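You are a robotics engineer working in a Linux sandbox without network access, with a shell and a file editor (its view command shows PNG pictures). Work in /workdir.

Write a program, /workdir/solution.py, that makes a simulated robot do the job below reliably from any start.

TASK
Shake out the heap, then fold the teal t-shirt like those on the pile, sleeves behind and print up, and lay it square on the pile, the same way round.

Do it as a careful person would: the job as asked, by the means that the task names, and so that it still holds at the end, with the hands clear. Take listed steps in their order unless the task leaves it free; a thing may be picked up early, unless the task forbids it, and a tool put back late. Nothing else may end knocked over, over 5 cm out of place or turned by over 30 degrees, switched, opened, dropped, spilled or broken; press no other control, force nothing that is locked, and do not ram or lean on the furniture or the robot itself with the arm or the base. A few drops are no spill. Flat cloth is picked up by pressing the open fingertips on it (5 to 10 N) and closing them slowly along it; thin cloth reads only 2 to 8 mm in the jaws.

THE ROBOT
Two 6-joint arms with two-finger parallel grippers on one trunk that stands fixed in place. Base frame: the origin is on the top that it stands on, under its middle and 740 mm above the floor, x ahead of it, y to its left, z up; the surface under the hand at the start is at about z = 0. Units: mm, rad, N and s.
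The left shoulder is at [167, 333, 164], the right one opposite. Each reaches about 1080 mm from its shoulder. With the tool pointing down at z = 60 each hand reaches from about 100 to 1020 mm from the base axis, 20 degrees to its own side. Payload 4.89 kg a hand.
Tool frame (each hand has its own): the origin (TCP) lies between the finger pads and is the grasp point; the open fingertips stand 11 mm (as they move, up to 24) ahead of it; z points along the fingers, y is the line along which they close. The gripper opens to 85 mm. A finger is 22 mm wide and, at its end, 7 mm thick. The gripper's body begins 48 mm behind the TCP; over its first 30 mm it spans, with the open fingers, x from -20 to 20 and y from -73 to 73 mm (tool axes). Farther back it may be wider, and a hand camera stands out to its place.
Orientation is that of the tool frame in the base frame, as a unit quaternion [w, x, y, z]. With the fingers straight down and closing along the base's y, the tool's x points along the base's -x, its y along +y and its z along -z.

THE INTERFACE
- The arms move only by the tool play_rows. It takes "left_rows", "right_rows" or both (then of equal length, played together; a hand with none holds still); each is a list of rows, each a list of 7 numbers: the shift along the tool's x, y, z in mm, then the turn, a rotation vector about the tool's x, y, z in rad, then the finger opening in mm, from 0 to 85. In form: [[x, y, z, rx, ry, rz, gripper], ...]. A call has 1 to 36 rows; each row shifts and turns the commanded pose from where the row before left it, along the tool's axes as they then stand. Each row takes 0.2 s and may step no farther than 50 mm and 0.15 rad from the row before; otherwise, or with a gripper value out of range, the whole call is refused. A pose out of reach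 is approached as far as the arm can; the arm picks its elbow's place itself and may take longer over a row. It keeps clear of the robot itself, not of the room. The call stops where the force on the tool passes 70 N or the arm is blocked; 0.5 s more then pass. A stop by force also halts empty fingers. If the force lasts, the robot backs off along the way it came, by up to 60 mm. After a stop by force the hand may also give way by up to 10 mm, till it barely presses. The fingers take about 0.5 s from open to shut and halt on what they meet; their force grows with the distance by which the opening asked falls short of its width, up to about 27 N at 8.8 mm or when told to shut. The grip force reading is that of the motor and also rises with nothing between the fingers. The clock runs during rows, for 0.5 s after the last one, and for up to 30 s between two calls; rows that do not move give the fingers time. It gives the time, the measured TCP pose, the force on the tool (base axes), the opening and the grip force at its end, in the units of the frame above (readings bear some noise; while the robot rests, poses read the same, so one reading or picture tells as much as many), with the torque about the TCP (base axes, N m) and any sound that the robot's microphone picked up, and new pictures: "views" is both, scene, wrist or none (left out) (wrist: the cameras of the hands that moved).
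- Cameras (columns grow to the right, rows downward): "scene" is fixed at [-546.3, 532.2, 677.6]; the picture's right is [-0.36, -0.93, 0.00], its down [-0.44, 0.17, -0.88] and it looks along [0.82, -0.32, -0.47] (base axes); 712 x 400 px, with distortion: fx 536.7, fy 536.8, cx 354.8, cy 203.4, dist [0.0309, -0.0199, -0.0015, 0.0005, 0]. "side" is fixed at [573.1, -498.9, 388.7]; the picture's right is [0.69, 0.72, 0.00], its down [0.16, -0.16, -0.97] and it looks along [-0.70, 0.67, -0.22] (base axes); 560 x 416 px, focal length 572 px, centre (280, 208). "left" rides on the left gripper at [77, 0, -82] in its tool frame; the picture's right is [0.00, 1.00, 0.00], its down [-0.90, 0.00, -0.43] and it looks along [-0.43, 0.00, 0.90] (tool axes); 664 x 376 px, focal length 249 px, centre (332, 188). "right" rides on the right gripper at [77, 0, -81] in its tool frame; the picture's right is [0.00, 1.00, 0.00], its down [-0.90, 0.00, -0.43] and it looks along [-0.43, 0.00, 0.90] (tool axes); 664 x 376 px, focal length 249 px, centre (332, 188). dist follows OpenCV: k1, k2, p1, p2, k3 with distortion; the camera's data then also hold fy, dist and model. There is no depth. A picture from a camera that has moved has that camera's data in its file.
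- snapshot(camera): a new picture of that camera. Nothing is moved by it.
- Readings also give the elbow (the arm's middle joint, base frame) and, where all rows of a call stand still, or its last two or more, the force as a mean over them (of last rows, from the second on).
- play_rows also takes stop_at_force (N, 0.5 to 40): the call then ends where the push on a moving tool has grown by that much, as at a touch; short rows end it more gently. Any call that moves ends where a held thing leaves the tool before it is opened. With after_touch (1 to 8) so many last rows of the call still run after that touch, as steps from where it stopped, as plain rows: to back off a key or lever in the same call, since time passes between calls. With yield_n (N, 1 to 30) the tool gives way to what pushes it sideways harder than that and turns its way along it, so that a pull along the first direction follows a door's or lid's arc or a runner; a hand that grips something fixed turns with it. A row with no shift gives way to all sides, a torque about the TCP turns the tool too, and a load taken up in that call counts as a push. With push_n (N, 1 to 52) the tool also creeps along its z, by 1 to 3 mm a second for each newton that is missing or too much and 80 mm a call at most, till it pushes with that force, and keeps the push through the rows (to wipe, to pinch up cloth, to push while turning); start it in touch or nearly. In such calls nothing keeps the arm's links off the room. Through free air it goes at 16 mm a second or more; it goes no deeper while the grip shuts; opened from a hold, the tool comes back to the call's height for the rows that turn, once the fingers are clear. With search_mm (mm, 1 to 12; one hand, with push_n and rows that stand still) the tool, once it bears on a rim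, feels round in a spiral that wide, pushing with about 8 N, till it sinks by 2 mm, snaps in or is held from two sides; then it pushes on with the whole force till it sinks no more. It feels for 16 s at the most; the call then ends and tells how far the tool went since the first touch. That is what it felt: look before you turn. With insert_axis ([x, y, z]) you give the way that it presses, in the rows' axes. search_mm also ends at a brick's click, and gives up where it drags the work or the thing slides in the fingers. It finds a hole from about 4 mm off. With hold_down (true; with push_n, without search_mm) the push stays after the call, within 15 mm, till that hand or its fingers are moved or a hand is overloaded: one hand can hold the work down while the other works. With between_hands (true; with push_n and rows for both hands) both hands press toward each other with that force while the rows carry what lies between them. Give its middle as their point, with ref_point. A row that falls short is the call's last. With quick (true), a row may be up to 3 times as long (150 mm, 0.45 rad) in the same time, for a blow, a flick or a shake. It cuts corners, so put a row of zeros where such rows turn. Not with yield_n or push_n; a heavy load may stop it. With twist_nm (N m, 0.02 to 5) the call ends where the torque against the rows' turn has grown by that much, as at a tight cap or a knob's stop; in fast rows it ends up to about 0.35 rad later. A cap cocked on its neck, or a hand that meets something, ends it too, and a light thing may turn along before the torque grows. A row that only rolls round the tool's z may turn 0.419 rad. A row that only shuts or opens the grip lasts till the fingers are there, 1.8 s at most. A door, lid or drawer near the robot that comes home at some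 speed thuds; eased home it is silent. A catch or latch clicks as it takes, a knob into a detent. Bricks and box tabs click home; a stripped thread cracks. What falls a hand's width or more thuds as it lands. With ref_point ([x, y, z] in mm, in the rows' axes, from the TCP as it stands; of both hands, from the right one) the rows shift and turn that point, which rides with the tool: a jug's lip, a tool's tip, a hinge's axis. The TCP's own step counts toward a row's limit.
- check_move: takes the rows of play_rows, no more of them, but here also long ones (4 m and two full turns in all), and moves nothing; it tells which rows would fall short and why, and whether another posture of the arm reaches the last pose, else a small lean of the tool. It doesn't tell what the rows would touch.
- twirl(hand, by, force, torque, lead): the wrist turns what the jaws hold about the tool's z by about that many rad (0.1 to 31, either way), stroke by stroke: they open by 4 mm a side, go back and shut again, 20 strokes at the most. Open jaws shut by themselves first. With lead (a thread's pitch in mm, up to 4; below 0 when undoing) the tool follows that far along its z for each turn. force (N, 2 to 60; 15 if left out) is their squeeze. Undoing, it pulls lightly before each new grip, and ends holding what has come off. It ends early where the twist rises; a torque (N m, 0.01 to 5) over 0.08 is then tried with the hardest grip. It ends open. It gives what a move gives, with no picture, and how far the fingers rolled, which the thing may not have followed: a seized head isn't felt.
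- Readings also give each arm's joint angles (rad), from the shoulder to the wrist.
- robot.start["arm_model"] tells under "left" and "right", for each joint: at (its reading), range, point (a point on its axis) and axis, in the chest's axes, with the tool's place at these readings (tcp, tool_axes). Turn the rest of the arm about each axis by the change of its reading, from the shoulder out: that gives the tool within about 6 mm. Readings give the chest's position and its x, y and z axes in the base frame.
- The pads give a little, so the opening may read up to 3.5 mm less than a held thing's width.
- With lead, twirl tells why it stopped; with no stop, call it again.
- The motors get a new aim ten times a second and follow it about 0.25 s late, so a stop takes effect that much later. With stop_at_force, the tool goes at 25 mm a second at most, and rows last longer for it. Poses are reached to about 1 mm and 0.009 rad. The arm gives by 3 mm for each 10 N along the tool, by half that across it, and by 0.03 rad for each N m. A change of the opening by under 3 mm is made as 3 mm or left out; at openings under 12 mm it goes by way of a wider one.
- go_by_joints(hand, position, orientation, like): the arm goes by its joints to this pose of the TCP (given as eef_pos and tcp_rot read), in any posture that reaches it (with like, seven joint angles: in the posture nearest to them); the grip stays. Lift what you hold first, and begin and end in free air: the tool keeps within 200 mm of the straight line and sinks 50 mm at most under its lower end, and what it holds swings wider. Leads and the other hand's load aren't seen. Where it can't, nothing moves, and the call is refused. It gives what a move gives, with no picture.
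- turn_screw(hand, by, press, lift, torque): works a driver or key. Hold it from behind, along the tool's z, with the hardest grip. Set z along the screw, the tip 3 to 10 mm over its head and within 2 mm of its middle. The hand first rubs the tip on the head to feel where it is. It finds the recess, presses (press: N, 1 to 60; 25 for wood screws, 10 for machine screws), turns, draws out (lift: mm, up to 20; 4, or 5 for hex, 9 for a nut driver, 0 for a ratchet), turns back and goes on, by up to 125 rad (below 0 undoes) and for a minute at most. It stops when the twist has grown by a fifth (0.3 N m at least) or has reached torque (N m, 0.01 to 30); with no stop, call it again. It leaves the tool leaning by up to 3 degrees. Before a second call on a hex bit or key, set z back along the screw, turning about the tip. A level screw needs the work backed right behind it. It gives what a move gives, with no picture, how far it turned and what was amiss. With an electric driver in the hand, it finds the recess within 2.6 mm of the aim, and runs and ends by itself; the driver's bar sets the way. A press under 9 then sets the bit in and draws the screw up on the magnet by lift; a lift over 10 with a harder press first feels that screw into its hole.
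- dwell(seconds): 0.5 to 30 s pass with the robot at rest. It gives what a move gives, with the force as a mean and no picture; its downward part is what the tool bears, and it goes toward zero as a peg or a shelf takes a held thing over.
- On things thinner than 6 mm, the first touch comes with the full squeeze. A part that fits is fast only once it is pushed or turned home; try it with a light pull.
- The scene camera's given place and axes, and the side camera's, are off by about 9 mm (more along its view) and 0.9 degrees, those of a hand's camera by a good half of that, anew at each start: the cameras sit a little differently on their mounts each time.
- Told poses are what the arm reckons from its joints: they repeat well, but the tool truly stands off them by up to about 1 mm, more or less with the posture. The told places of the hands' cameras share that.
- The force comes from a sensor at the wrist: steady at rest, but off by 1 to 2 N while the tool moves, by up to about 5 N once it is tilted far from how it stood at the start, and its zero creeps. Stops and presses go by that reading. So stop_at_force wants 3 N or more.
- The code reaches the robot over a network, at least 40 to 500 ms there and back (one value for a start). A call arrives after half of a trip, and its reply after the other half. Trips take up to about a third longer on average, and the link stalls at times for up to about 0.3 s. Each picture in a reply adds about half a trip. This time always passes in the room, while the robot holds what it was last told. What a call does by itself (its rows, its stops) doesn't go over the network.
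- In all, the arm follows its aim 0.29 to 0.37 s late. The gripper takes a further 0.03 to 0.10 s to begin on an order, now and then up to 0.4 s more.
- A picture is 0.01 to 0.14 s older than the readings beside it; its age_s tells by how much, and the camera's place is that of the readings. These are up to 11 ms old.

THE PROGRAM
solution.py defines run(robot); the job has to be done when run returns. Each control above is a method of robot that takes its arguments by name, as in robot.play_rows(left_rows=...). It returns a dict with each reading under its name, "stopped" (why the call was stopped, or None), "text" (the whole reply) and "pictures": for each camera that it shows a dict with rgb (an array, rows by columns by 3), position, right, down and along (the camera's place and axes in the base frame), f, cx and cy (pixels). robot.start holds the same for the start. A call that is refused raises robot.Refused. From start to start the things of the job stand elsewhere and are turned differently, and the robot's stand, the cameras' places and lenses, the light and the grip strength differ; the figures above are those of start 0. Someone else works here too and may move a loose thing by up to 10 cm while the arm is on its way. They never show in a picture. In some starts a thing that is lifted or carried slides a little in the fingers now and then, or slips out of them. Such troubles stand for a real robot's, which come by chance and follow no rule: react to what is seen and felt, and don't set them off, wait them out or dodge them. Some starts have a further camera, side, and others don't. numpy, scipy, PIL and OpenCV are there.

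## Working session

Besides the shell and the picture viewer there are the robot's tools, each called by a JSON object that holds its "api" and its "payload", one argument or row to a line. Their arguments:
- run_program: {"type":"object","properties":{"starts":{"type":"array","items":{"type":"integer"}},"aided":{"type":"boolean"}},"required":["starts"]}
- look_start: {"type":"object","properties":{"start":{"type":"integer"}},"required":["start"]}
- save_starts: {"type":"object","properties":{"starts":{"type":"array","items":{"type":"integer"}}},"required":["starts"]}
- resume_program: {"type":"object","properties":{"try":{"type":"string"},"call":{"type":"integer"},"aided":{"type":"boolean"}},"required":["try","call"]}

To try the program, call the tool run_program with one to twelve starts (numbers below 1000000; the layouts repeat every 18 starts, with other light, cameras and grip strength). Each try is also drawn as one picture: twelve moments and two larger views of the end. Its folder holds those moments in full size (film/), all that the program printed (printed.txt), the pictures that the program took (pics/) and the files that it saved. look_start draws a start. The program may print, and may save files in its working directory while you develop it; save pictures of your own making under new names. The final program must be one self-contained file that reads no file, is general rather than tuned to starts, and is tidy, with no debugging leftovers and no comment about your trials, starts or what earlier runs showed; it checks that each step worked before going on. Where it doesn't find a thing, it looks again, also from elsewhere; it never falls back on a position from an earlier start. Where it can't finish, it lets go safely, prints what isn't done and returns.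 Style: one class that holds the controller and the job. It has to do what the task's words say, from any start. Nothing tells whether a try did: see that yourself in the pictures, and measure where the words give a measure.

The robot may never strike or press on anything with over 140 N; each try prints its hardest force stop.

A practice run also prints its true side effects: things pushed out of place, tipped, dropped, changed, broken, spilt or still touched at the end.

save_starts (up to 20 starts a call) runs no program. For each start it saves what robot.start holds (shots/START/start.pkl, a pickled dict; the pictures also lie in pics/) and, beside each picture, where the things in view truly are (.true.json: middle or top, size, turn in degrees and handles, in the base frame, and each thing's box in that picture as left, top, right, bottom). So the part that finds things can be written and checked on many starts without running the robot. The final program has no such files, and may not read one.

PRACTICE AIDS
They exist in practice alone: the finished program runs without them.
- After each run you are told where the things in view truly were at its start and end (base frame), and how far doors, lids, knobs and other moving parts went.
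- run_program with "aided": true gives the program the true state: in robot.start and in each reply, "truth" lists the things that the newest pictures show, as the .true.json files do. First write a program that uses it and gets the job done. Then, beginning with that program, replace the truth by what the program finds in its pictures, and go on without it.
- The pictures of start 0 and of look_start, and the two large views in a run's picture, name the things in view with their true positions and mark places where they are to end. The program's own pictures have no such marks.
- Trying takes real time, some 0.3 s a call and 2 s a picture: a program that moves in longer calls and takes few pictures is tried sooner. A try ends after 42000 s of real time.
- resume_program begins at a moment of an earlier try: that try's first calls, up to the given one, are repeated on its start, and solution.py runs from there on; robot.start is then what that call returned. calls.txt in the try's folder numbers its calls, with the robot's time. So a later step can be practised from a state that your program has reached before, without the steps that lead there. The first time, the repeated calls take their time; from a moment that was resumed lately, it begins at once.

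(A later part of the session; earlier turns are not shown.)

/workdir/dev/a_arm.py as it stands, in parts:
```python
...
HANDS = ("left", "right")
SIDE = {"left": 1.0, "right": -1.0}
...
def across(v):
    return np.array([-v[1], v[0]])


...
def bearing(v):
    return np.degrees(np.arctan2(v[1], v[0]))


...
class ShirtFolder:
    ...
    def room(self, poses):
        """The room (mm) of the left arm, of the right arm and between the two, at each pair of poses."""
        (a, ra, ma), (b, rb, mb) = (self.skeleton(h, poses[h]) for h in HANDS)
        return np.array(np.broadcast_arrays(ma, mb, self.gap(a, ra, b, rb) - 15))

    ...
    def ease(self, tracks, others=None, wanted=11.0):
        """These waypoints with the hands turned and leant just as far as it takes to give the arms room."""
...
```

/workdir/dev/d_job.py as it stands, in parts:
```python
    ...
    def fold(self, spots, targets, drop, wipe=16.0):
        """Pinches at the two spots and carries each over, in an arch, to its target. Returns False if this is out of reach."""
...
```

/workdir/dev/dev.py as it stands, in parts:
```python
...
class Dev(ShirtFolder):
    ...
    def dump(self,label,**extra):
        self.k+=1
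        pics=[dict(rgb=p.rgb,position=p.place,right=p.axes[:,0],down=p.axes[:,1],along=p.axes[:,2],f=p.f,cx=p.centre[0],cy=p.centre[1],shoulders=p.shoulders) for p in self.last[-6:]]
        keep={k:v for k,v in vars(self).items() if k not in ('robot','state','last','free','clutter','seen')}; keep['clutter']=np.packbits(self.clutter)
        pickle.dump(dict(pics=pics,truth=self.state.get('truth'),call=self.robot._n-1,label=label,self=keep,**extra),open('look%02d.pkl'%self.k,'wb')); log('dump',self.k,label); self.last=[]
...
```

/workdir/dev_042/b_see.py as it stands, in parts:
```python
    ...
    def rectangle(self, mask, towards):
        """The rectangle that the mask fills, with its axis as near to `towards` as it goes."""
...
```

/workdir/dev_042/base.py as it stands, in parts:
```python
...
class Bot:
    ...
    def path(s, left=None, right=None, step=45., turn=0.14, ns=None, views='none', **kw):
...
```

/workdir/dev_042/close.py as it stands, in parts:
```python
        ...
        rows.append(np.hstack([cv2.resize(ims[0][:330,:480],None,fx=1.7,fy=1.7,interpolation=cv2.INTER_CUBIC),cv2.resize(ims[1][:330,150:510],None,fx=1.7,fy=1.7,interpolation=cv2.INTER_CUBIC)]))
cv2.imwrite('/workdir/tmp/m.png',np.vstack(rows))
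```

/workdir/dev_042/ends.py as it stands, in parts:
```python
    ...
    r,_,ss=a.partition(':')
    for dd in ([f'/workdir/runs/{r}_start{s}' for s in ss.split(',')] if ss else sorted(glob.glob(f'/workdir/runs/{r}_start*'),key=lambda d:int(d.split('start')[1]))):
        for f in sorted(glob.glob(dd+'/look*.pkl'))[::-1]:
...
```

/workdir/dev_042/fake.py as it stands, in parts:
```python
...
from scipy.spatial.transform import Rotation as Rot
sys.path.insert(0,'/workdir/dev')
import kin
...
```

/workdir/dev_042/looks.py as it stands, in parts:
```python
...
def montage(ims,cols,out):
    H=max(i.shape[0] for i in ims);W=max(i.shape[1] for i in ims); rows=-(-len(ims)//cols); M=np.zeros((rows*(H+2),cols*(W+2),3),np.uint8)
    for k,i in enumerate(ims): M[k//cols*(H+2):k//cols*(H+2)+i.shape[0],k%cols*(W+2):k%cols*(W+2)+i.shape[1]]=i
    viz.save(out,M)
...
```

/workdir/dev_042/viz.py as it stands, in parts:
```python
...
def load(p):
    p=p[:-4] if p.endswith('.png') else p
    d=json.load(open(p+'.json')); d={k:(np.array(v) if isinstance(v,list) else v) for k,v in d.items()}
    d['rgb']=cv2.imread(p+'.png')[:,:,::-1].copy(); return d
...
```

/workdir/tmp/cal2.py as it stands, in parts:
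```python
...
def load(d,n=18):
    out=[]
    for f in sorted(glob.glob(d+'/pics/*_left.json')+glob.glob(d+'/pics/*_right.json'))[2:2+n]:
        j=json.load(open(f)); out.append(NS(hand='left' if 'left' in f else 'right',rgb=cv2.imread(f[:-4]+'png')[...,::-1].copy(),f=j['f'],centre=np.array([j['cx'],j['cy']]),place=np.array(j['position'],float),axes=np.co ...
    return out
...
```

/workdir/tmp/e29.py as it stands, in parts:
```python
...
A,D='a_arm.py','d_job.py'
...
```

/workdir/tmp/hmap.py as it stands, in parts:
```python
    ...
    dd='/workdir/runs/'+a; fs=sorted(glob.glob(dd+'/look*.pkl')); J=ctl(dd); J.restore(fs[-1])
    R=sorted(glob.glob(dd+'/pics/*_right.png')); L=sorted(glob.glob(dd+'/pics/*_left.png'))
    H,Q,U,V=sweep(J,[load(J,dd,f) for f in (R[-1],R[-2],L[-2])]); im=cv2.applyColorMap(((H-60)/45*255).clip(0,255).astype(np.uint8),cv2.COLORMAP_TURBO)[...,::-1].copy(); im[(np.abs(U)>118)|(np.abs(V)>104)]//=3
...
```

```bash
cd /workdir; cat > dev/judge.py <<'E'
"""usage: judge.py 044 ; clean runs: last overhead view in the frame of the pile as first seen (same camera, so its error cancels)"""
import sys,glob,json,numpy as np,cv2
sys.path.insert(0,'/workdir/dev'); import looks
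def cam(f):
    c={k:np.array(v) for k,v in json.load(open(f)).items()}; c['file']=f[:-4]+'png'; return c
def warp(c,centre,axis,z,res=0.8,R=150):
    g=np.arange(R,-R,-res); U,V=np.meshgrid(g,g,indexing='ij'); ac=np.array([-axis[1],axis[0]])
    D=np.dstack([centre+U[...,None]*axis+V[...,None]*ac,z+0*U])-c['position']; dep=D@c['along']
    im=cv2.remap(cv2.imread(c['file'])[...,::-1].copy(),(c['cx']+c['f']*(D@c['right'])/dep-.5).astype('f4'),(c['cy']+c['f']*(D@c['down'])/dep-.5).astype('f4'),cv2.INTER_CUBIC)
    f=cv2.GaussianBlur(im.astype('f4'),(0,0),1.2); s=f.reshape(-1,3); grey=s[np.ptp(s,axis=1)<0.3*s.max(1)]; f/=np.median(grey,0); r,gg,b=np.moveaxis(f,-1,0)
    m=(((gg-r)/(gg+r+.06)>0.15)&(b<1.16*gg+.02)).astype(np.uint8); m=cv2.morphologyEx(m,cv2.MORPH_OPEN,np.ones((3,3),np.uint8)); m=cv2.morphologyEx(m,cv2.MORPH_CLOSE,np.ones((25,25),np.uint8))
    cs=cv2.findContours(m,cv2.RETR_EXTERNAL,cv2.CHAIN_APPROX_NONE)[0]; m=cv2.drawContours(0*m,[max(cs,key=cv2.contourArea)],0,1,-1)>0
    return im,np.column_stack([U[m],V[m]]),np.column_stack([U,V][0][...,None].shape and [U[m&((r-b)/(r+b+.06)>.22)&(r>.55)],V[m&((r-b)/(r+b+.06)>.22)&(r>.55)]])
ims=[];obl=[]
for dd in sorted(sum((glob.glob(f'/workdir/runs/{r}_start*') for r in sys.argv[1:]),[]),key=lambda d:int(d.split('start')[1])):
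    cs=[cam(f) for f in sorted(glob.glob(dd+'/pics/*_right.json'),key=lambda f:int(f.split('/')[-1].split('_')[0]))]
    cs=[c for c in cs if abs(c['position'][2]-543)<14 and np.linalg.norm(c['position']-cs[-1]['position'])<60]
    centre,axis=cs[-1]['position'][:2]-[75,0],np.array([1.,0])
    for R in (200,150):
        _,p,w0=warp(cs[0],centre,axis,54,R=R); (cu,cv_),_,a=cv2.minAreaRect(p.astype('f4')); a=np.radians((a+45)%90-45); ac=np.array([-axis[1],axis[0]])
        centre,axis=centre+cu*axis+cv_*ac,np.cos(a)*axis+np.sin(a)*ac
    im0,p0,w0=warp(cs[0],centre,axis,54); im,p,w=warp(cs[-1],centre,axis,74); a=(cv2.minAreaRect(p.astype('f4'))[2]+45)%90-45
    e0,e=(np.percentile(x,(0.1,99.9),axis=0).T.ravel() for x in (p0,p))
    print(dd.split('/')[-1],'pile',e0.round(),'shirt',e.round(),'over',((e-e0)*[-1,1,-1,1]).round(),'turn %.1f'%a,'print',w.mean(0).round())
    im=(255*(im/np.percentile(im,97)*0.85).clip(0,1)**0.7).astype(np.uint8); px=lambda u,v:(int((150-v)/.8),int((150-u)/.8))
    cv2.rectangle(im,px(122,107.5),px(-122,-107.5),(255,255,0),1); cv2.putText(im,dd.split('/')[-1],(2,12),0,0.45,(0,0,0),1); ims.append(im)
    c=cam(cs[-1]['file'].replace('right.png','left.json')); D=np.array([*centre,60])-c['position']; x,y=(int(c[k]+c['f']*(D@c[n])/(D@c['along'])) for k,n in (('cx','right'),('cy','down')))
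    o=cv2.resize(cv2.getRectSubPix(cv2.imread(c['file'])[...,::-1].copy(),(150,150),(x,y)),(375,375),interpolation=cv2.INTER_CUBIC); obl.append((255*(o/np.percentile(o,97)*0.85).clip(0,1)**0.7).astype(np.uint8))
looks.montage(ims,4,'/workdir/tmp/m.png'); looks.montage(obl,4,'/workdir/tmp/m2.png')
E
python3 dev/judge.py 044
```

```text
044_start306 pile [-117.  119. -104.  104.] shirt [-115.  130. -107.  115.] over [-2. 11.  2. 10.] turn 2.1 print [-56.  -4.]
044_start308 pile [-119.  120. -104.  104.] shirt [-116.  130. -107.  111.] over [-3. 10.  2.  7.] turn 0.5 print [-65.  -1.]
044_start309 pile [-115.  116. -102.  102.] shirt [-113.  124. -110.  108.] over [-2.  8.  8.  6.] turn 0.0 print [-61.  -2.]
044_start310 pile [-119.  120. -104.  104.] shirt [-124.  124. -112.  111.] over [5. 4. 7. 7.] turn 0.0 print [-60.   1.]
044_start311 pile [-114.  115. -101.  101.] shirt [-112.  123. -107.  108.] over [-2.  8.  6.  6.] turn -2.1 print [-56.   7.]
044_start313 pile [-116.  117. -102.  102.] shirt [-120.  125.  -99.  108.] over [ 4.  8. -3.  6.] turn 2.4 print [-59.   4.]
044_start314 pile [-114.  115. -100.  100.] shirt [-118.  123. -108.   99.] over [ 4.  8.  7. -2.] turn 0.0 print [-53.   4.]
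044_start316 pile [-117.  118. -104.  103.] shirt [-120.  124. -120.  100.] over [ 2.  6. 16. -3.] turn -2.7 print [-57.  -4.]
044_start317 pile [-115.  115. -100.  101.] shirt [-116.  120. -104.  103.] over [2. 5. 4. 2.] turn 0.0 print [-51.   3.]
044_start318 pile [-116.  116. -100.  101.] shirt [-111.  124. -113.  100.] over [-5.  9. 13. -1.] turn 2.4 print [-54.  -6.]
044_start319 pile [-116.  117. -101.  101.] shirt [-120.  120. -117.   96.] over [ 4.  3. 16. -6.] turn 0.0 print [-55. -10.]
044_start322 pile [-116.  116. -103.  102.] shirt [-122.  125. -104.  110.] over [6. 9. 2. 8.] turn 2.5 print [-57.  16.]
```

View /workdir/tmp/m.png

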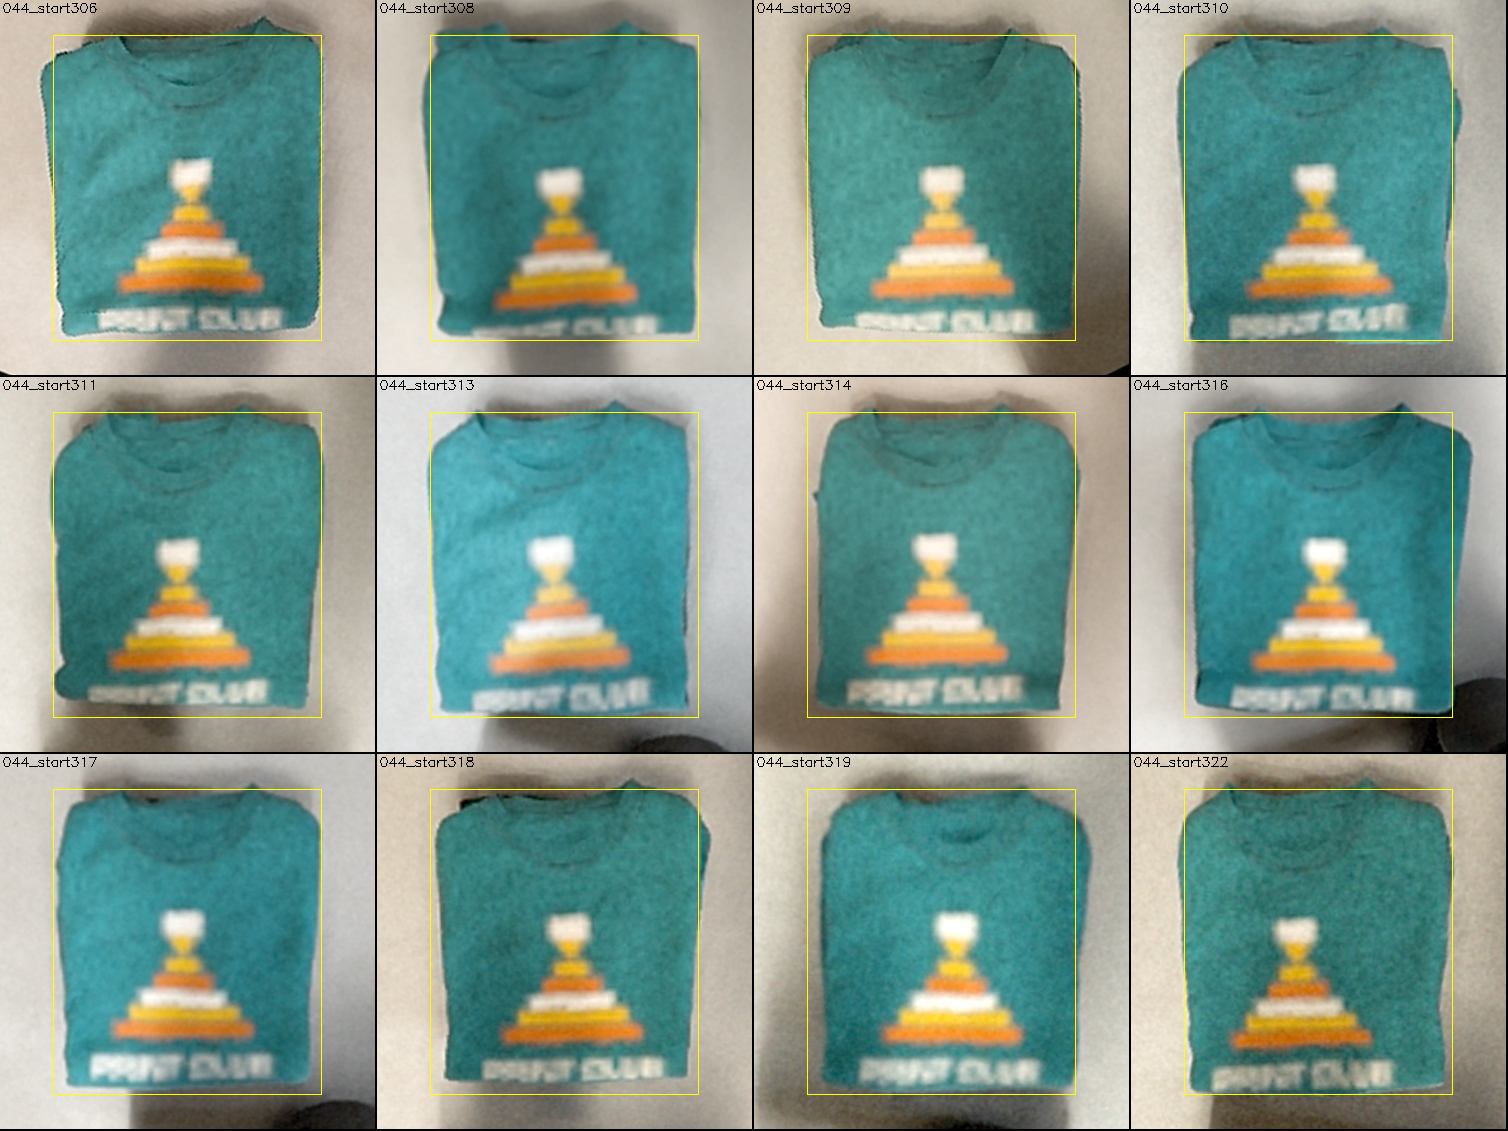

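View /workdir/tmp/m2.png

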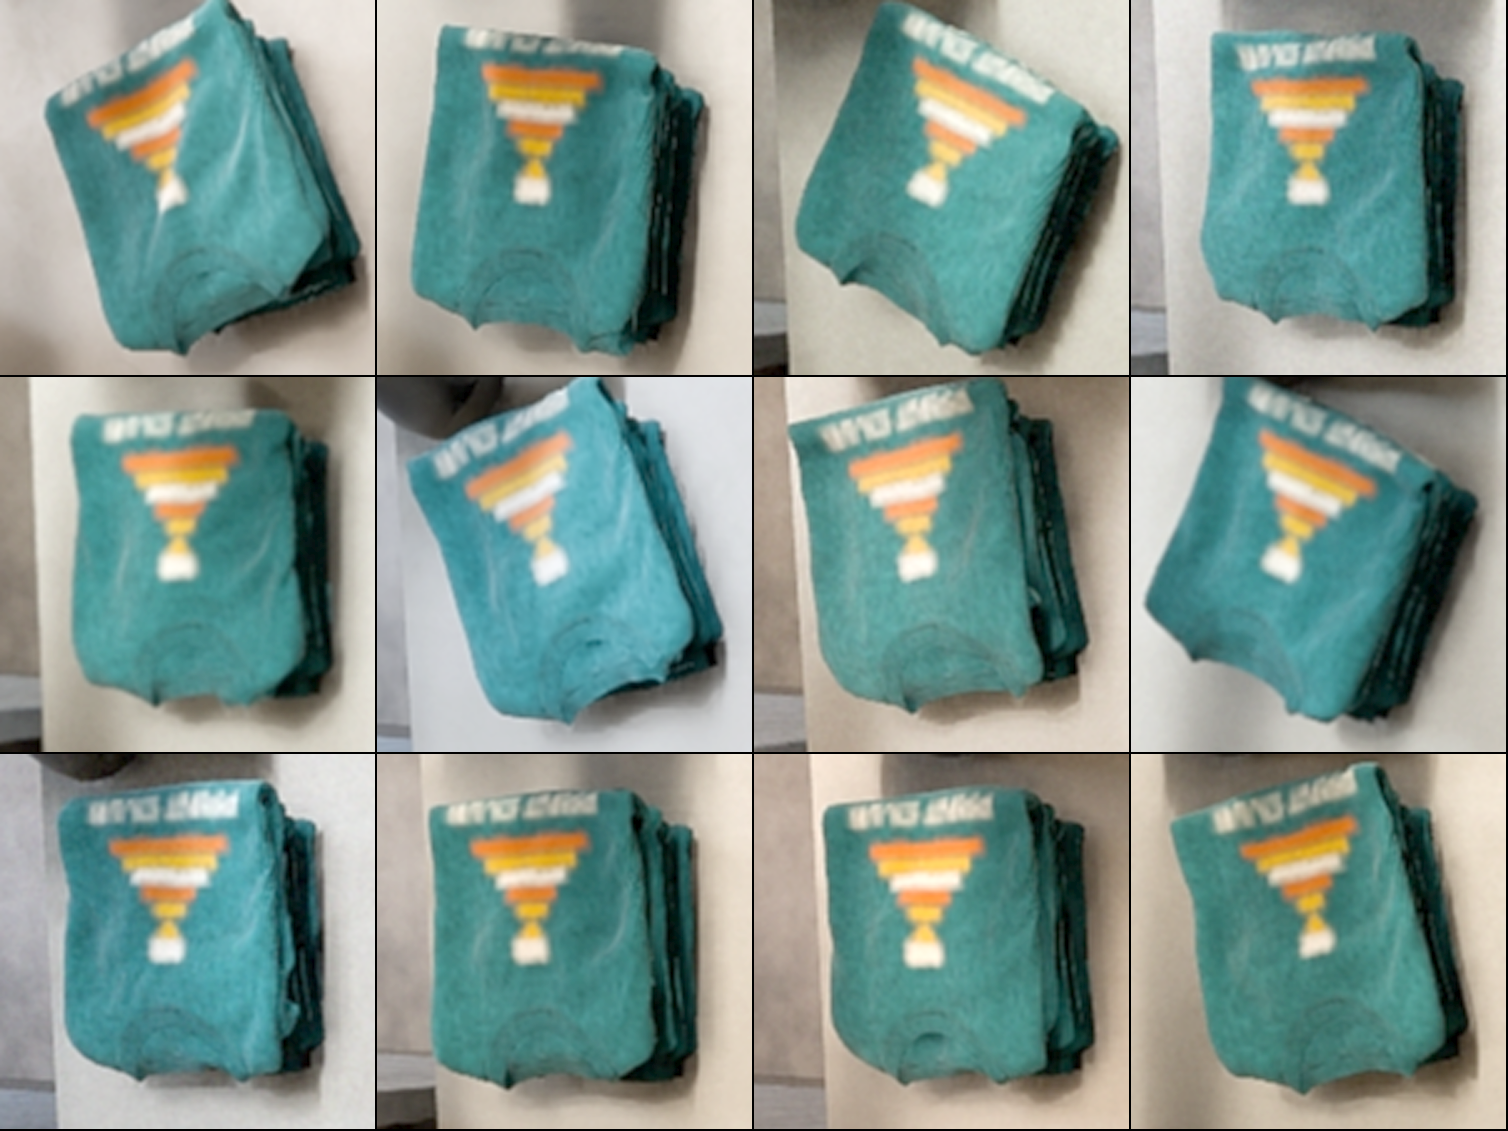

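```bash
cd /workdir; python3 - <<'E'
s=open('dev/judge.py').read()
s=s.replace("    im=(255*(im/np.percentile(im,97)","""    q=p@np.array([[np.cos(np.radians(a)),-np.sin(np.radians(a))],[np.sin(np.radians(a)),np.cos(np.radians(a))]])
    sd=np.array([[k*(k*q[abs(q[:,0]-u)<3,1]).max() for u in range(-100,101,10)] for k in (1,-1)]); en=np.array([[k*(k*q[abs(q[:,1]-v)<3,0]).max() for v in range(-84,85,4)] for k in (1,-1)])
    print('      widths fold..collar',(sd[0]-sd[1])[[1,5,10,15,18]].round(),'jut over own median edge: sides',(abs(sd).max(1)-np.median(abs(sd),1)).round(),'ends',(abs(en).max(1)-np.median(abs(en),1)).round(),'mid',np.median(sd.mean(0)).round())
    im=(255*(im/np.percentile(im,97)""",1)
open('dev/judge.py','w').write(s)
E
python3 dev/judge.py 044 | grep widths
```

```text
      widths fold..collar [207. 209. 213. 220. 224.] jut over own median edge: sides [7. 5.] ends [11.  8.] mid 1.0
      widths fold..collar [202. 206. 214. 219. 218.] jut over own median edge: sides [5. 2.] ends [9. 7.] mid 1.0
      widths fold..collar [201. 209. 214. 218. 218.] jut over own median edge: sides [3. 2.] ends [ 6. 15.] mid -2.0
      widths fold..collar [206. 206. 217. 225. 221.] jut over own median edge: sides [4. 8.] ends [9. 1.] mid 1.0
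      widths fold..collar [201. 199. 207. 216. 213.] jut over own median edge: sides [7. 4.] ends [ 9. 10.] mid 1.0
      widths fold..collar [199. 198. 204. 207. 208.] jut over own median edge: sides [2. 4.] ends [8. 3.] mid 4.0
      widths fold..collar [194. 195. 200. 208. 204.] jut over own median edge: sides [3. 7.] ends [9. 2.] mid -3.0
      widths fold..collar [208. 207. 212. 219. 221.] jut over own median edge: sides [5. 3.] ends [14. 17.] mid -7.0
      widths fold..collar [196. 195. 203. 207. 206.] jut over own median edge: sides [3. 3.] ends [8. 2.] mid -0.0
      widths fold..collar [193. 195. 203. 212. 218.] jut over own median edge: sides [ 2. 14.] ends [ 8. 18.] mid -4.0
      widths fold..collar [202. 202. 207. 213. 213.] jut over own median edge: sides [1. 9.] ends [6. 2.] mid -8.0
      widths fold..collar [203. 200. 211. 217. 215.] jut over own median edge: sides [2. 7.] ends [8. 2.] mid 3.0
```

View /workdir/runs/044_start316/film.png

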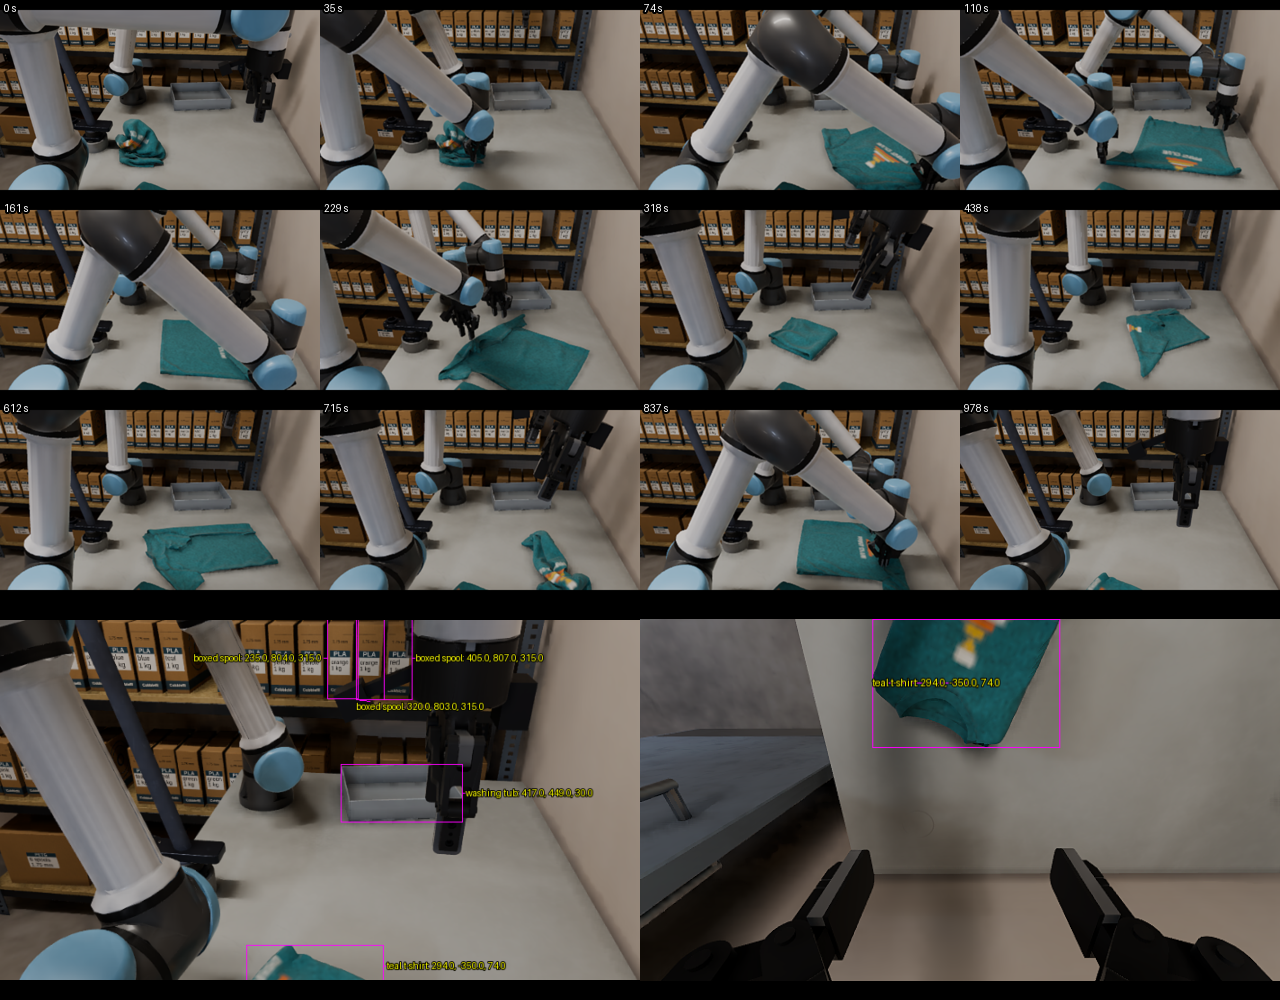

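```bash
cd /workdir; awk '$2>310 && $2<420' runs/044_start316/calls.txt | awk '{printf "%s:%s:%s ",$1,$2,substr($4,1,1)}'; echo; echo; python3 - <<'E'
import glob,json
T={int(l.split()[0]):l.split()[1] for l in open('/workdir/runs/044_start316/calls.txt') if l[0].isdigit()}
for f in sorted(glob.glob('/workdir/runs/044_start316/pics/*_right.json'),key=lambda f:int(f.split('/')[-1].split('_')[0])):
    c=json.load(open(f)); n=int(f.split('/')[-1].split('_')[0])
    if abs(c['position'][2]-543)<14: print(n,c['position'])
E
```

```text
176:310.8:p 177:311.6:c 178:313.0:p 179:313.7:c 180:315.6:p 181:317.6:p 182:317.9:c 183:318.1:c 184:321.0:p 185:322.8:p 186:325.3:p 187:327.5:p 188:330.2:p 189:330.7:c 190:332.8:p 191:336.1:p 192:339.3:p 193:340.6:p 194:340.8:c 195:343.4:p 196:344.0:c 197:344.2:c 198:344.4:c 199:344.6:c 200:344.8:c 201:345.0:c 202:345.2:c 203:345.4:c 204:345.6:c 205:345.8:c 206:346.0:c 207:346.2:c 208:346.5:c 209:346.7:c 210:346.9:c 211:347.1:c 212:347.3:c 213:347.5:c 214:347.7:c 215:347.9:c 216:348.1:c 217:348.3:c 218:348.5:c 219:348.7:c 220:348.9:c 221:349.1:c 222:349.3:c 223:349.5:c 224:349.7:c 225:349.9:c 226:350.1:c 227:350.3:c 228:350.5:c 229:350.7:c 230:350.9:c 231:351.1:c 232:351.3:c 233:351.5:c 234:351.7:c 235:351.9:c 236:352.1:c 237:352.3:c 238:352.5:c 239:352.7:c 240:352.9:c 241:353.1:c 242:353.5:c 243:353.7:c 244:353.9:c 245:354.1:c 246:354.4:c 247:354.6:c 248:354.8:c 249:354.9:c 250:355.1:c 251:355.4:c 252:355.5:c 253:355.7:c 254:355.9:c 255:356.1:c 256:356.3:c 257:356.6:c 258:356.8:c 259:357.0:c 260:357.2:c 261:357.4:c 262:357.6:c 263:357.8:c 264:358.8:p 265:359.0:c 266:360.4:p 267:362.2:p 268:362.4:c 269:362.6:c 270:364.6:p 271:366.4:p 272:368.9:p 273:371.9:p 274:373.8:p 275:377.3:p 276:379.1:p 277:379.3:c 278:381.6:p 279:382.1:c 280:384.0:p 281:386.1:p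 282:386.3:c 283:386.5:c 284:388.5:p 285:390.3:p 286:391.7:p 287:394.8:p 288:397.4:p 289:400.0:p 290:401.6:p 291:401.8:c 292:406.8:p 293:408.7:p 294:408.9:c 295:411.3:p 296:413.5:p 297:413.7:c 298:413.9:c 299:415.9:p 300:417.8:p 301:419.1:p 

20 [372.5, -342.2, 543.8]
215 [371.8, -347.9, 544.1]
232 [371.7, -349.9, 543.6]
304 [372.1, -347.8, 544.6]
317 [371.8, -345.9, 545.0]
472 [371.6, -348.4, 544.7]
487 [369.2, -348.3, 545.6]
559 [370.6, -347.5, 543.2]
571 [372.1, -345.5, 544.6]
707 [371.0, -347.2, 544.5]
722 [370.3, -347.4, 545.0]
```

```bash
cd /workdir; cat > tmp/j2.py <<'E'
import sys; A=sys.argv[1:]; sys.argv=['x']
src=open('/workdir/dev/judge.py').read().split('ims=[];obl')[0]; exec(src)
dd='/workdir/runs/'+A[0]; cs=[cam(f'{dd}/pics/{int(n):03d}_right.json') for n in A[1:]]
centre,axis=cs[0]['position'][:2]-[75,0],np.array([1.,0]); ims=[]
for R in (200,150):
    _,p,w0=warp(cs[0],centre,axis,54,R=R); (cu,cv_),_,a=cv2.minAreaRect(p.astype('f4')); a=np.radians((a+45)%90-45); ac=np.array([-axis[1],axis[0]])
    centre,axis=centre+cu*axis+cv_*ac,np.cos(a)*axis+np.sin(a)*ac
for c,n in zip(cs,A[1:]):
    im,p,w=warp(c,centre,axis,74); print(n,np.percentile(p,(0.1,99.9),axis=0).T.ravel().round(),w.mean(0).round())
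    im=(255*(im/np.percentile(im,97)*0.85).clip(0,1)**0.7).astype(np.uint8); px=lambda u,v:(int((150-v)/.8),int((150-u)/.8))
    cv2.rectangle(im,px(122,107.5),px(-122,-107.5),(255,255,0),1); cv2.putText(im,n,(2,12),0,0.45,(0,0,0),1); ims.append(im)
looks.montage(ims,4,'/workdir/tmp/m.png')
E
python3 tmp/j2.py 044_start316 20 232 487 722; cat dev/x5.py | head -40; cat dev/fake.py
```

```text
20 [-110.  116.  -98.  100.] [-69.   8.]
232 [-113.  120. -112.  108.] [-47.   1.]
487 [-119.  120. -115.  107.] [-55.  -4.]
722 [-120.  124. -120.  100.] [-58.  -4.]
class Planned(Exception): pass
def rebuild(J,f):
    keep=J.mount; d=J.restore(f); J.grip={h:85.0 for h in HANDS}
    pics=[SimpleNamespace(rgb=c['rgb'],f=c['f'],centre=np.array([c['cx'],c['cy']]),place=c['position'],axes=np.column_stack([c['right'],c['down'],c['along']]),shoulders=c.get('shoulders') or []) for c in d['pics']]
    plan=J.merge(pics,skip_hidden=True); return J.describe(J.blobs(plan.cloth)[0],plan)
def permitted(self,tracks):
    full=self.complete(tracks)
    for step in (80,120,200,400):
        rows=self.rows(full,step,step/4)
        if len(rows['left_rows'])<=36: break
    try: reply=self.robot.check_move(**{k:v[:36] for k,v in rows.items()})
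    except self.robot.Refused as e: log('REFUSED',e); return True
    bad={k:v for k,v in reply.items() if 'fall short' in k}
    S=self.sample(full,step,step/4); REC.append((S,bad,reply.get('text')))
    if bad: log('NOT',step,reply.get('text'))
    return not bad
REC=[]
Dev.permitted=permitted
def pinch(self,plan): log('PINCH',*[(h,p.round().astype(int).tolist()) for h,p in plan.grasps.items()]); raise Planned()
Dev.pinch=pinch
def run(robot):
    J=Dev(robot); J.travel({h:np.array([450,60+140*SIDE[h],490,0,-9,0,85]) for h in HANDS})
    D=sorted(glob.glob('/workdir/runs/02[46]_start*')); D=D[START%6::6]
    for dd in D:
        F=sorted(glob.glob(dd+'/look*.pkl')); L=[pickle.load(open(f,'rb'))['label'] for f in F]
        for i,l in enumerate(L):
            if l=='half' and L[i-2:i]==['fold','fold'] and L[i-3]!='fold!':
                v=rebuild(J,F[i-3]); sh=J.centred(v,J.find_shirt(v,[J.find_hem(v)]))
                for k,f in enumerate((partial(J.fold_side,side=1),partial(J.fold_side,side=-1),J.fold_half,J.put_on_pile)):
                    log('CASE',F[i-3+k]); v=rebuild(J,F[i-3+k]); REC.append(F[i-3+k])
                    try: log('RES',f(v,sh))
                    except Planned: pass
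                    except Exception: log(traceback.format_exc())
    pickle.dump(REC,open('rec.pkl','wb'))
"""Kinematic stand-in for the robot: no cloth; replays given pictures."""
import numpy as np, pickle, sys
from scipy.spatial.transform import Rotation as Rot
sys.path.insert(0,'/workdir/dev')
import kin
class Fake:
    class Refused(Exception): pass
    def __init__(s,start=0,looks=None):
        s.start=pickle.load(open(f'/workdir/shots/{start}/start.pkl','rb')); s.st=dict(s.start); s._n=1; s.looks=looks or []; s.t=0
        s.q={h:np.array(s.start[h+'_joint angles'])[kin.IDX] for h in ('left','right')}
    def play_rows(s,left_rows=None,right_rows=None,views='none',quick=False,**kw):
        s._n+=1; st=dict(s.st); st['stopped']=None; st['text']=''
        for h,rows in (('left',left_rows),('right',right_rows)):
            if rows is None: continue
            assert len(rows)<=36
            w,x,y,z=st[h+'_tcp_rot']; R=Rot.from_quat([x,y,z,w]).as_matrix(); p=np.array(st[h+'_eef_pos'],float)
            for k,r in enumerate(rows):
                assert np.linalg.norm(r[:3])<=(150 if quick else 50) and np.linalg.norm(r[3:6])<=(.45 if quick else .15),(r,quick)
                assert not(quick and 'push_n' in kw)
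                p=p+R@r[:3]; R=R@Rot.from_rotvec(r[3:6]).as_matrix()
                s.q[h],e=kin.ik(h,p,R,s.q[h])
                if e>3: print('   IK FAIL',h,p.round(),e)
                if 'stop_at_force' in kw and abs(r[2])<1 and k>=3: break
            x,y,z,w=Rot.from_matrix(R).as_quat(); st[h+'_tcp_rot']=[w,x,y,z]; st[h+'_eef_pos']=p.tolist(); st[h+'_grip_width']=max(rows[-1][6],4.)
            st[h+'_joint angles']=np.insert(s.q[h],2,0).tolist(); n=len(rows)
        s.t+=n*.2+.8; st['time_s']=s.t
        if views!='none' and s.looks:
            L=s.looks.pop(0) if len(s.looks)>1 else s.looks[0]; st['pictures']=L['pictures']; st['truth']=L['truth']
        s.st=st; return st
    def check_move(s,**k): return {}
```

View /workdir/tmp/m.png

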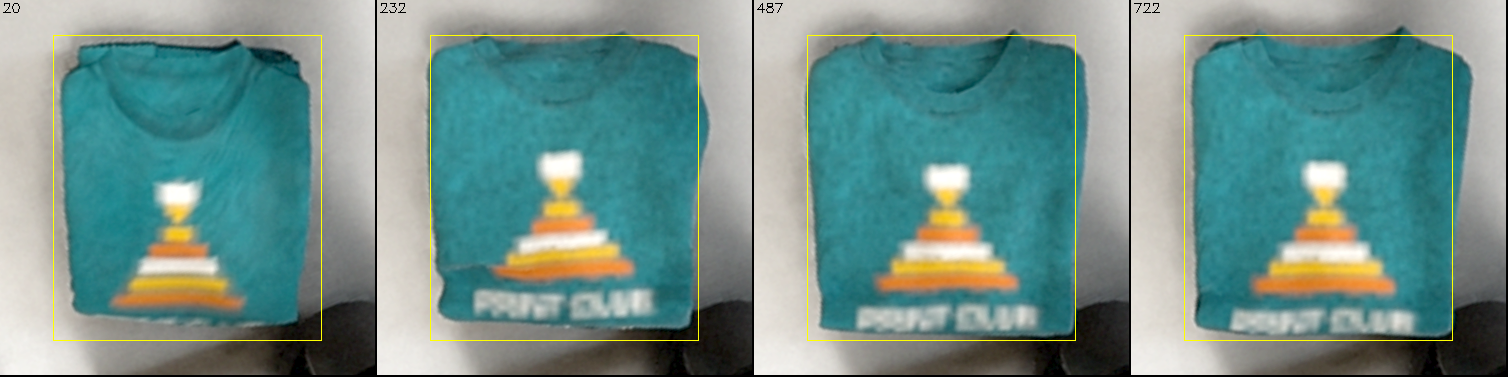

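```bash
cd /workdir/tmp; cat > taut.py <<'E'
import sys; sys.argv=['x']
from atsite import *
seen=set()
for dd in sorted(glob.glob('/workdir/runs/04[3]_start*')+glob.glob('/workdir/runs/034_start*')+glob.glob('/workdir/runs/026_start*'),key=lambda d:(int(d.split('start')[1])%18,d)):
    L=int(dd.split('start')[1])%18
    if L in seen: continue
    seen.add(L)
    J,v,d=load(dd+'/look02.pkl'); pile=J.pile; print(L,dd[-12:],pile.centre.round(),round(bearing(pile.axis)),'base',J.base['right'],J.base['left'],end=' ')
    for place in (-35,60):
        above = J.ease({h: [[*(pile.centre + place * pile.axis + 66 * SIDE[h] * across(pile.axis)), pile.top + 48, bearing(pile.axis) - 90 * SIDE[h], 0, 0, 14]] for h in HANDS})
        print('\n    ',place,[above[h][0][:6].round().astype(int).tolist() for h in HANDS],J.room({h:above[h][0] for h in HANDS}).ravel().round(),end='')
    print()
E
python3 taut.py; grep -h -c "draw_taut" ../runs/034*/log.txt ../runs/035*/log.txt ../runs/043*/log.txt | tr '\n' ' '; grep -l draw_taut ../runs/0[34]*/log.txt | awk -F'start|/log' '{printf "%d ",$2%18}'
```

```text
0 026_start108 [ 383. -219.] 20 base [  60. -420.] [ 60. 420.] 
     -35 [[328, -169, 111, -70, 0, 0], [373, -293, 111, 110, 0, 0]] [44. 44. 31.]
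     60 [[417, -136, 111, -70, 0, 0], [462, -260, 111, 110, 0, 0]] [44. 44. 35.]
1 026_start109 [ 273. -273.] 0 base [  60. -420.] [ 60. 420.] 
     -35 [[238, -207, 106, -98, 0, -4], [238, -339, 106, 99, 3, -7]] [42. 19. 11.]
     60 [[333, -207, 106, -90, 0, 0], [333, -339, 106, 90, 0, 0]] [42. 42. 39.]
2 026_start110 [ 430. -320.] -10 base [  60. -420.] [ 60. 420.] 
     -35 [[407, -249, 106, -100, 0, 0], [384, -379, 106, 80, 0, 0]] [42. 42. 39.]
     60 [[500, -265, 106, -100, 0, 0], [478, -395, 106, 80, 0, 0]] [42. 42. 39.]
3 026_start111 [ 323. -233.] -27 base [  60. -420.] [ 60. 420.] 
     -35 [[321, -159, 106, -117, 0, 0], [262, -277, 106, 63, 0, 0]] [42. 42. 39.]
     60 [[406, -201, 106, -117, 0, 0], [347, -319, 106, 63, 0, 0]] [42. 42. 39.]
4 026_start112 [ 345. -336.] -3 base [  60. -420.] [ 60. 420.] 
     -35 [[313, -268, 106, -93, 0, 0], [307, -400, 106, 87, 0, 0]] [42. 42. 20.]
     60 [[408, -273, 106, -93, 0, 0], [402, -405, 106, 87, 0, 0]] [42. 42. 33.]
5 026_start113 [ 373. -348.] 2 base [  60. -420.] [ 60. 420.] 
     -35 [[336, -284, 107, -88, 0, 0], [340, -416, 107, 92, 0, 0]] [42. 43. 23.]
     60 [[430, -280, 107, -88, 0, 0], [435, -412, 107, 92, 0, 0]] [43. 43. 30.]
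6 026_start114 [ 317. -324.] -4 base [  60. -420.] [ 60. 420.] 
     -35 [[287, -256, 106, -89, -5, -5], [278, -388, 106, 89, 0, -6]] [41. 42. 19.]
     60 [[382, -262, 106, -94, 0, 0], [372, -394, 106, 86, 0, 0]] [42. 42. 34.]
7 034_start133 [ 261. -249.] 17 base [  60. -420.] [ 60. 420.] 
     -35 [[209, -196, 109, -66, -5, -7], [247, -322, 109, 101, 0, -8]] [43. 44. 13.]
     60 [[300, -168, 109, -73, 0, 0], [338, -295, 109, 107, 0, 0]] [44. 44. 33.]
8 034_start134 [ 334. -373.] 8 base [  60. -420.] [ 60. 420.] 
     -35 [[290, -312, 112, -88, -5, -10], [308, -443, 112, 90, -9, -9]] [43. 42. 11.]
     60 [[384, -299, 112, -82, 0, 0], [402, -429, 112, 98, 0, 0]] [44. 44. 18.]
9 034_start135 [ 308. -355.] 13 base [  60. -420.] [ 60. 420.] 
     -35 [[259, -298, 105, -72, -15, -9], [288, -427, 105, 105, -12, -13]] [38. 38. 10.]
     60 [[352, -278, 105, -77, 0, 0], [381, -407, 105, 103, 0, 0]] [41. 41. 14.]
10 026_start118 [ 299. -345.] -23 base [  60. -420.] [ 60. 420.] 
     -35 [[293, -270, 106, -120, -3, -2], [240, -392, 106, 74, -3, -7]] [42. 11. 16.]
     60 [[380, -308, 106, -113, 0, 0], [327, -429, 106, 67, 0, 0]] [42. 42. 39.]
11 034_start137 [ 292. -274.] 1 base [  60. -420.] [ 60. 420.] 
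     -35 [[256, -208, 107, -89, 0, 0], [258, -340, 107, 91, -10, -4]] [43. 42. 14.]
     60 [[351, -206, 107, -89, 0, 0], [353, -338, 107, 91, 0, 0]] [43. 43. 39.]
12 026_start120 [ 375. -332.] 0 base [  60. -420.] [ 60. 420.] 
     -35 [[340, -266, 108, -90, 0, 0], [340, -398, 108, 90, 0, 0]] [44. 44. 28.]
     60 [[435, -266, 108, -90, 0, 0], [435, -398, 108, 90, 0, 0]] [44. 44. 34.]
13 034_start139 [ 314. -375.] 2 base [  60. -420.] [ 60. 420.] 
     -35 [[277, -310, 109, -84, -15, -5], [281, -442, 109, 92, -7, -12]] [41. 43. 12.]
     60 [[372, -307, 109, -88, 0, 0], [376, -439, 109, 92, 0, 0]] [44. 44. 23.]
14 026_start122 [ 247. -205.] -29 base [  60. -420.] [ 60. 420.] 
     -35 [[248, -130, 106, -119, 0, 0], [184, -245, 106, 61, 0, 0]] [42. 10. 39.]
     60 [[331, -176, 106, -119, 0, 0], [267, -291, 106, 61, 0, 0]] [42. 42. 39.]
15 026_start123 [ 451. -354.] 16 base [  60. -420.] [ 60. 420.] 
     -35 [[398, -300, 107, -72, -4, -1], [436, -427, 107, 108, -1, 1]] [42. 43. 25.]
     60 [[490, -273, 107, -74, 0, 0], [527, -400, 107, 106, 0, 0]] [43. 43. 22.]
16 026_start124 [ 314. -286.] 9 base [  60. -420.] [ 60. 420.] 
     -35 [[269, -226, 108, -81, 0, 0], [290, -357, 108, 99, -6, -2]] [44. 43. 12.]
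     60 [[363, -211, 108, -81, 0, 0], [384, -342, 108, 99, 0, 0]] [44. 44. 32.]
17 034_start143 [ 267. -259.] 10 base [  60. -420.] [ 60. 420.] 
     -35 [[220, -200, 108, -78, -6, -3], [244, -330, 108, 98, 4, -7]] [43. 31. 12.]
     60 [[314, -183, 108, -80, 0, 0], [337, -313, 108, 100, 0, 0]] [44. 44. 35.]
2 0 2 2 2 0 2 0 0 2 2 2 0 0 2 0 0 2 0 0 0 0 0 0 0 0 0 0 0 0 2 0 0 0 2 2 5 5 0 5 6 7 9 13 16 17 16 16 9 16 17 
```

```bash
cd /workdir; cat > tmp/j3.py <<'E'
import sys,pickle; A=sys.argv[1:]; sys.argv=['x']
src=open('/workdir/dev/judge.py').read().split('ims=[];obl')[0]; exec(src)
out=[]
for dd in sorted(sum((glob.glob(f'/workdir/runs/{r}_start*') for r in A),[]),key=lambda d:int(d.split('start')[1])):
    cs=[cam(f) for f in sorted(glob.glob(dd+'/pics/*_right.json'),key=lambda f:int(f.split('/')[-1].split('_')[0]))]
    cs=[c for c in cs if abs(c['position'][2]-543)<14]
    if len(cs)<3: continue
    centre,axis=cs[0]['position'][:2]-[75,0],np.array([1.,0])
    for R in (200,150):
        _,p,w0=warp(cs[0],centre,axis,54,R=R); (cu,cv_),_,a=cv2.minAreaRect(p.astype('f4')); a=np.radians((a+45)%90-45); ac=np.array([-axis[1],axis[0]])
        centre,axis=centre+cu*axis+cv_*ac,np.cos(a)*axis+np.sin(a)*ac
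    _,p0,w0=warp(cs[0],centre,axis,74); k=0
    for c in cs[1:]:
        im,p,w=warp(c,centre,axis,74)
        if abs(len(p)/len(p0)-1)<0.025 and np.linalg.norm(w.mean(0)-w0.mean(0))<3: k=0; continue
        out.append((dd.split('start')[1],k,im,p,w,c,centre,axis)); k+=1
pickle.dump(out,open('/workdir/tmp/placings.pkl','wb')); ims=[]
for s,k,im,p,w,*_ in out:
    im=(255*(im/np.percentile(im,97)*0.85).clip(0,1)**0.7).astype(np.uint8); im=cv2.resize(im[10:-15,35:-35],None,fx=.68,fy=.68,interpolation=cv2.INTER_AREA); cv2.putText(im,f'{s}.{k}',(2,12),0,0.45,(0,0,0),1); ims.append(im)
print(len(ims)); looks.montage(ims,9,'/workdir/tmp/m.png')
E
python3 tmp/j3.py 034 035 043 044
```

```text
64
```

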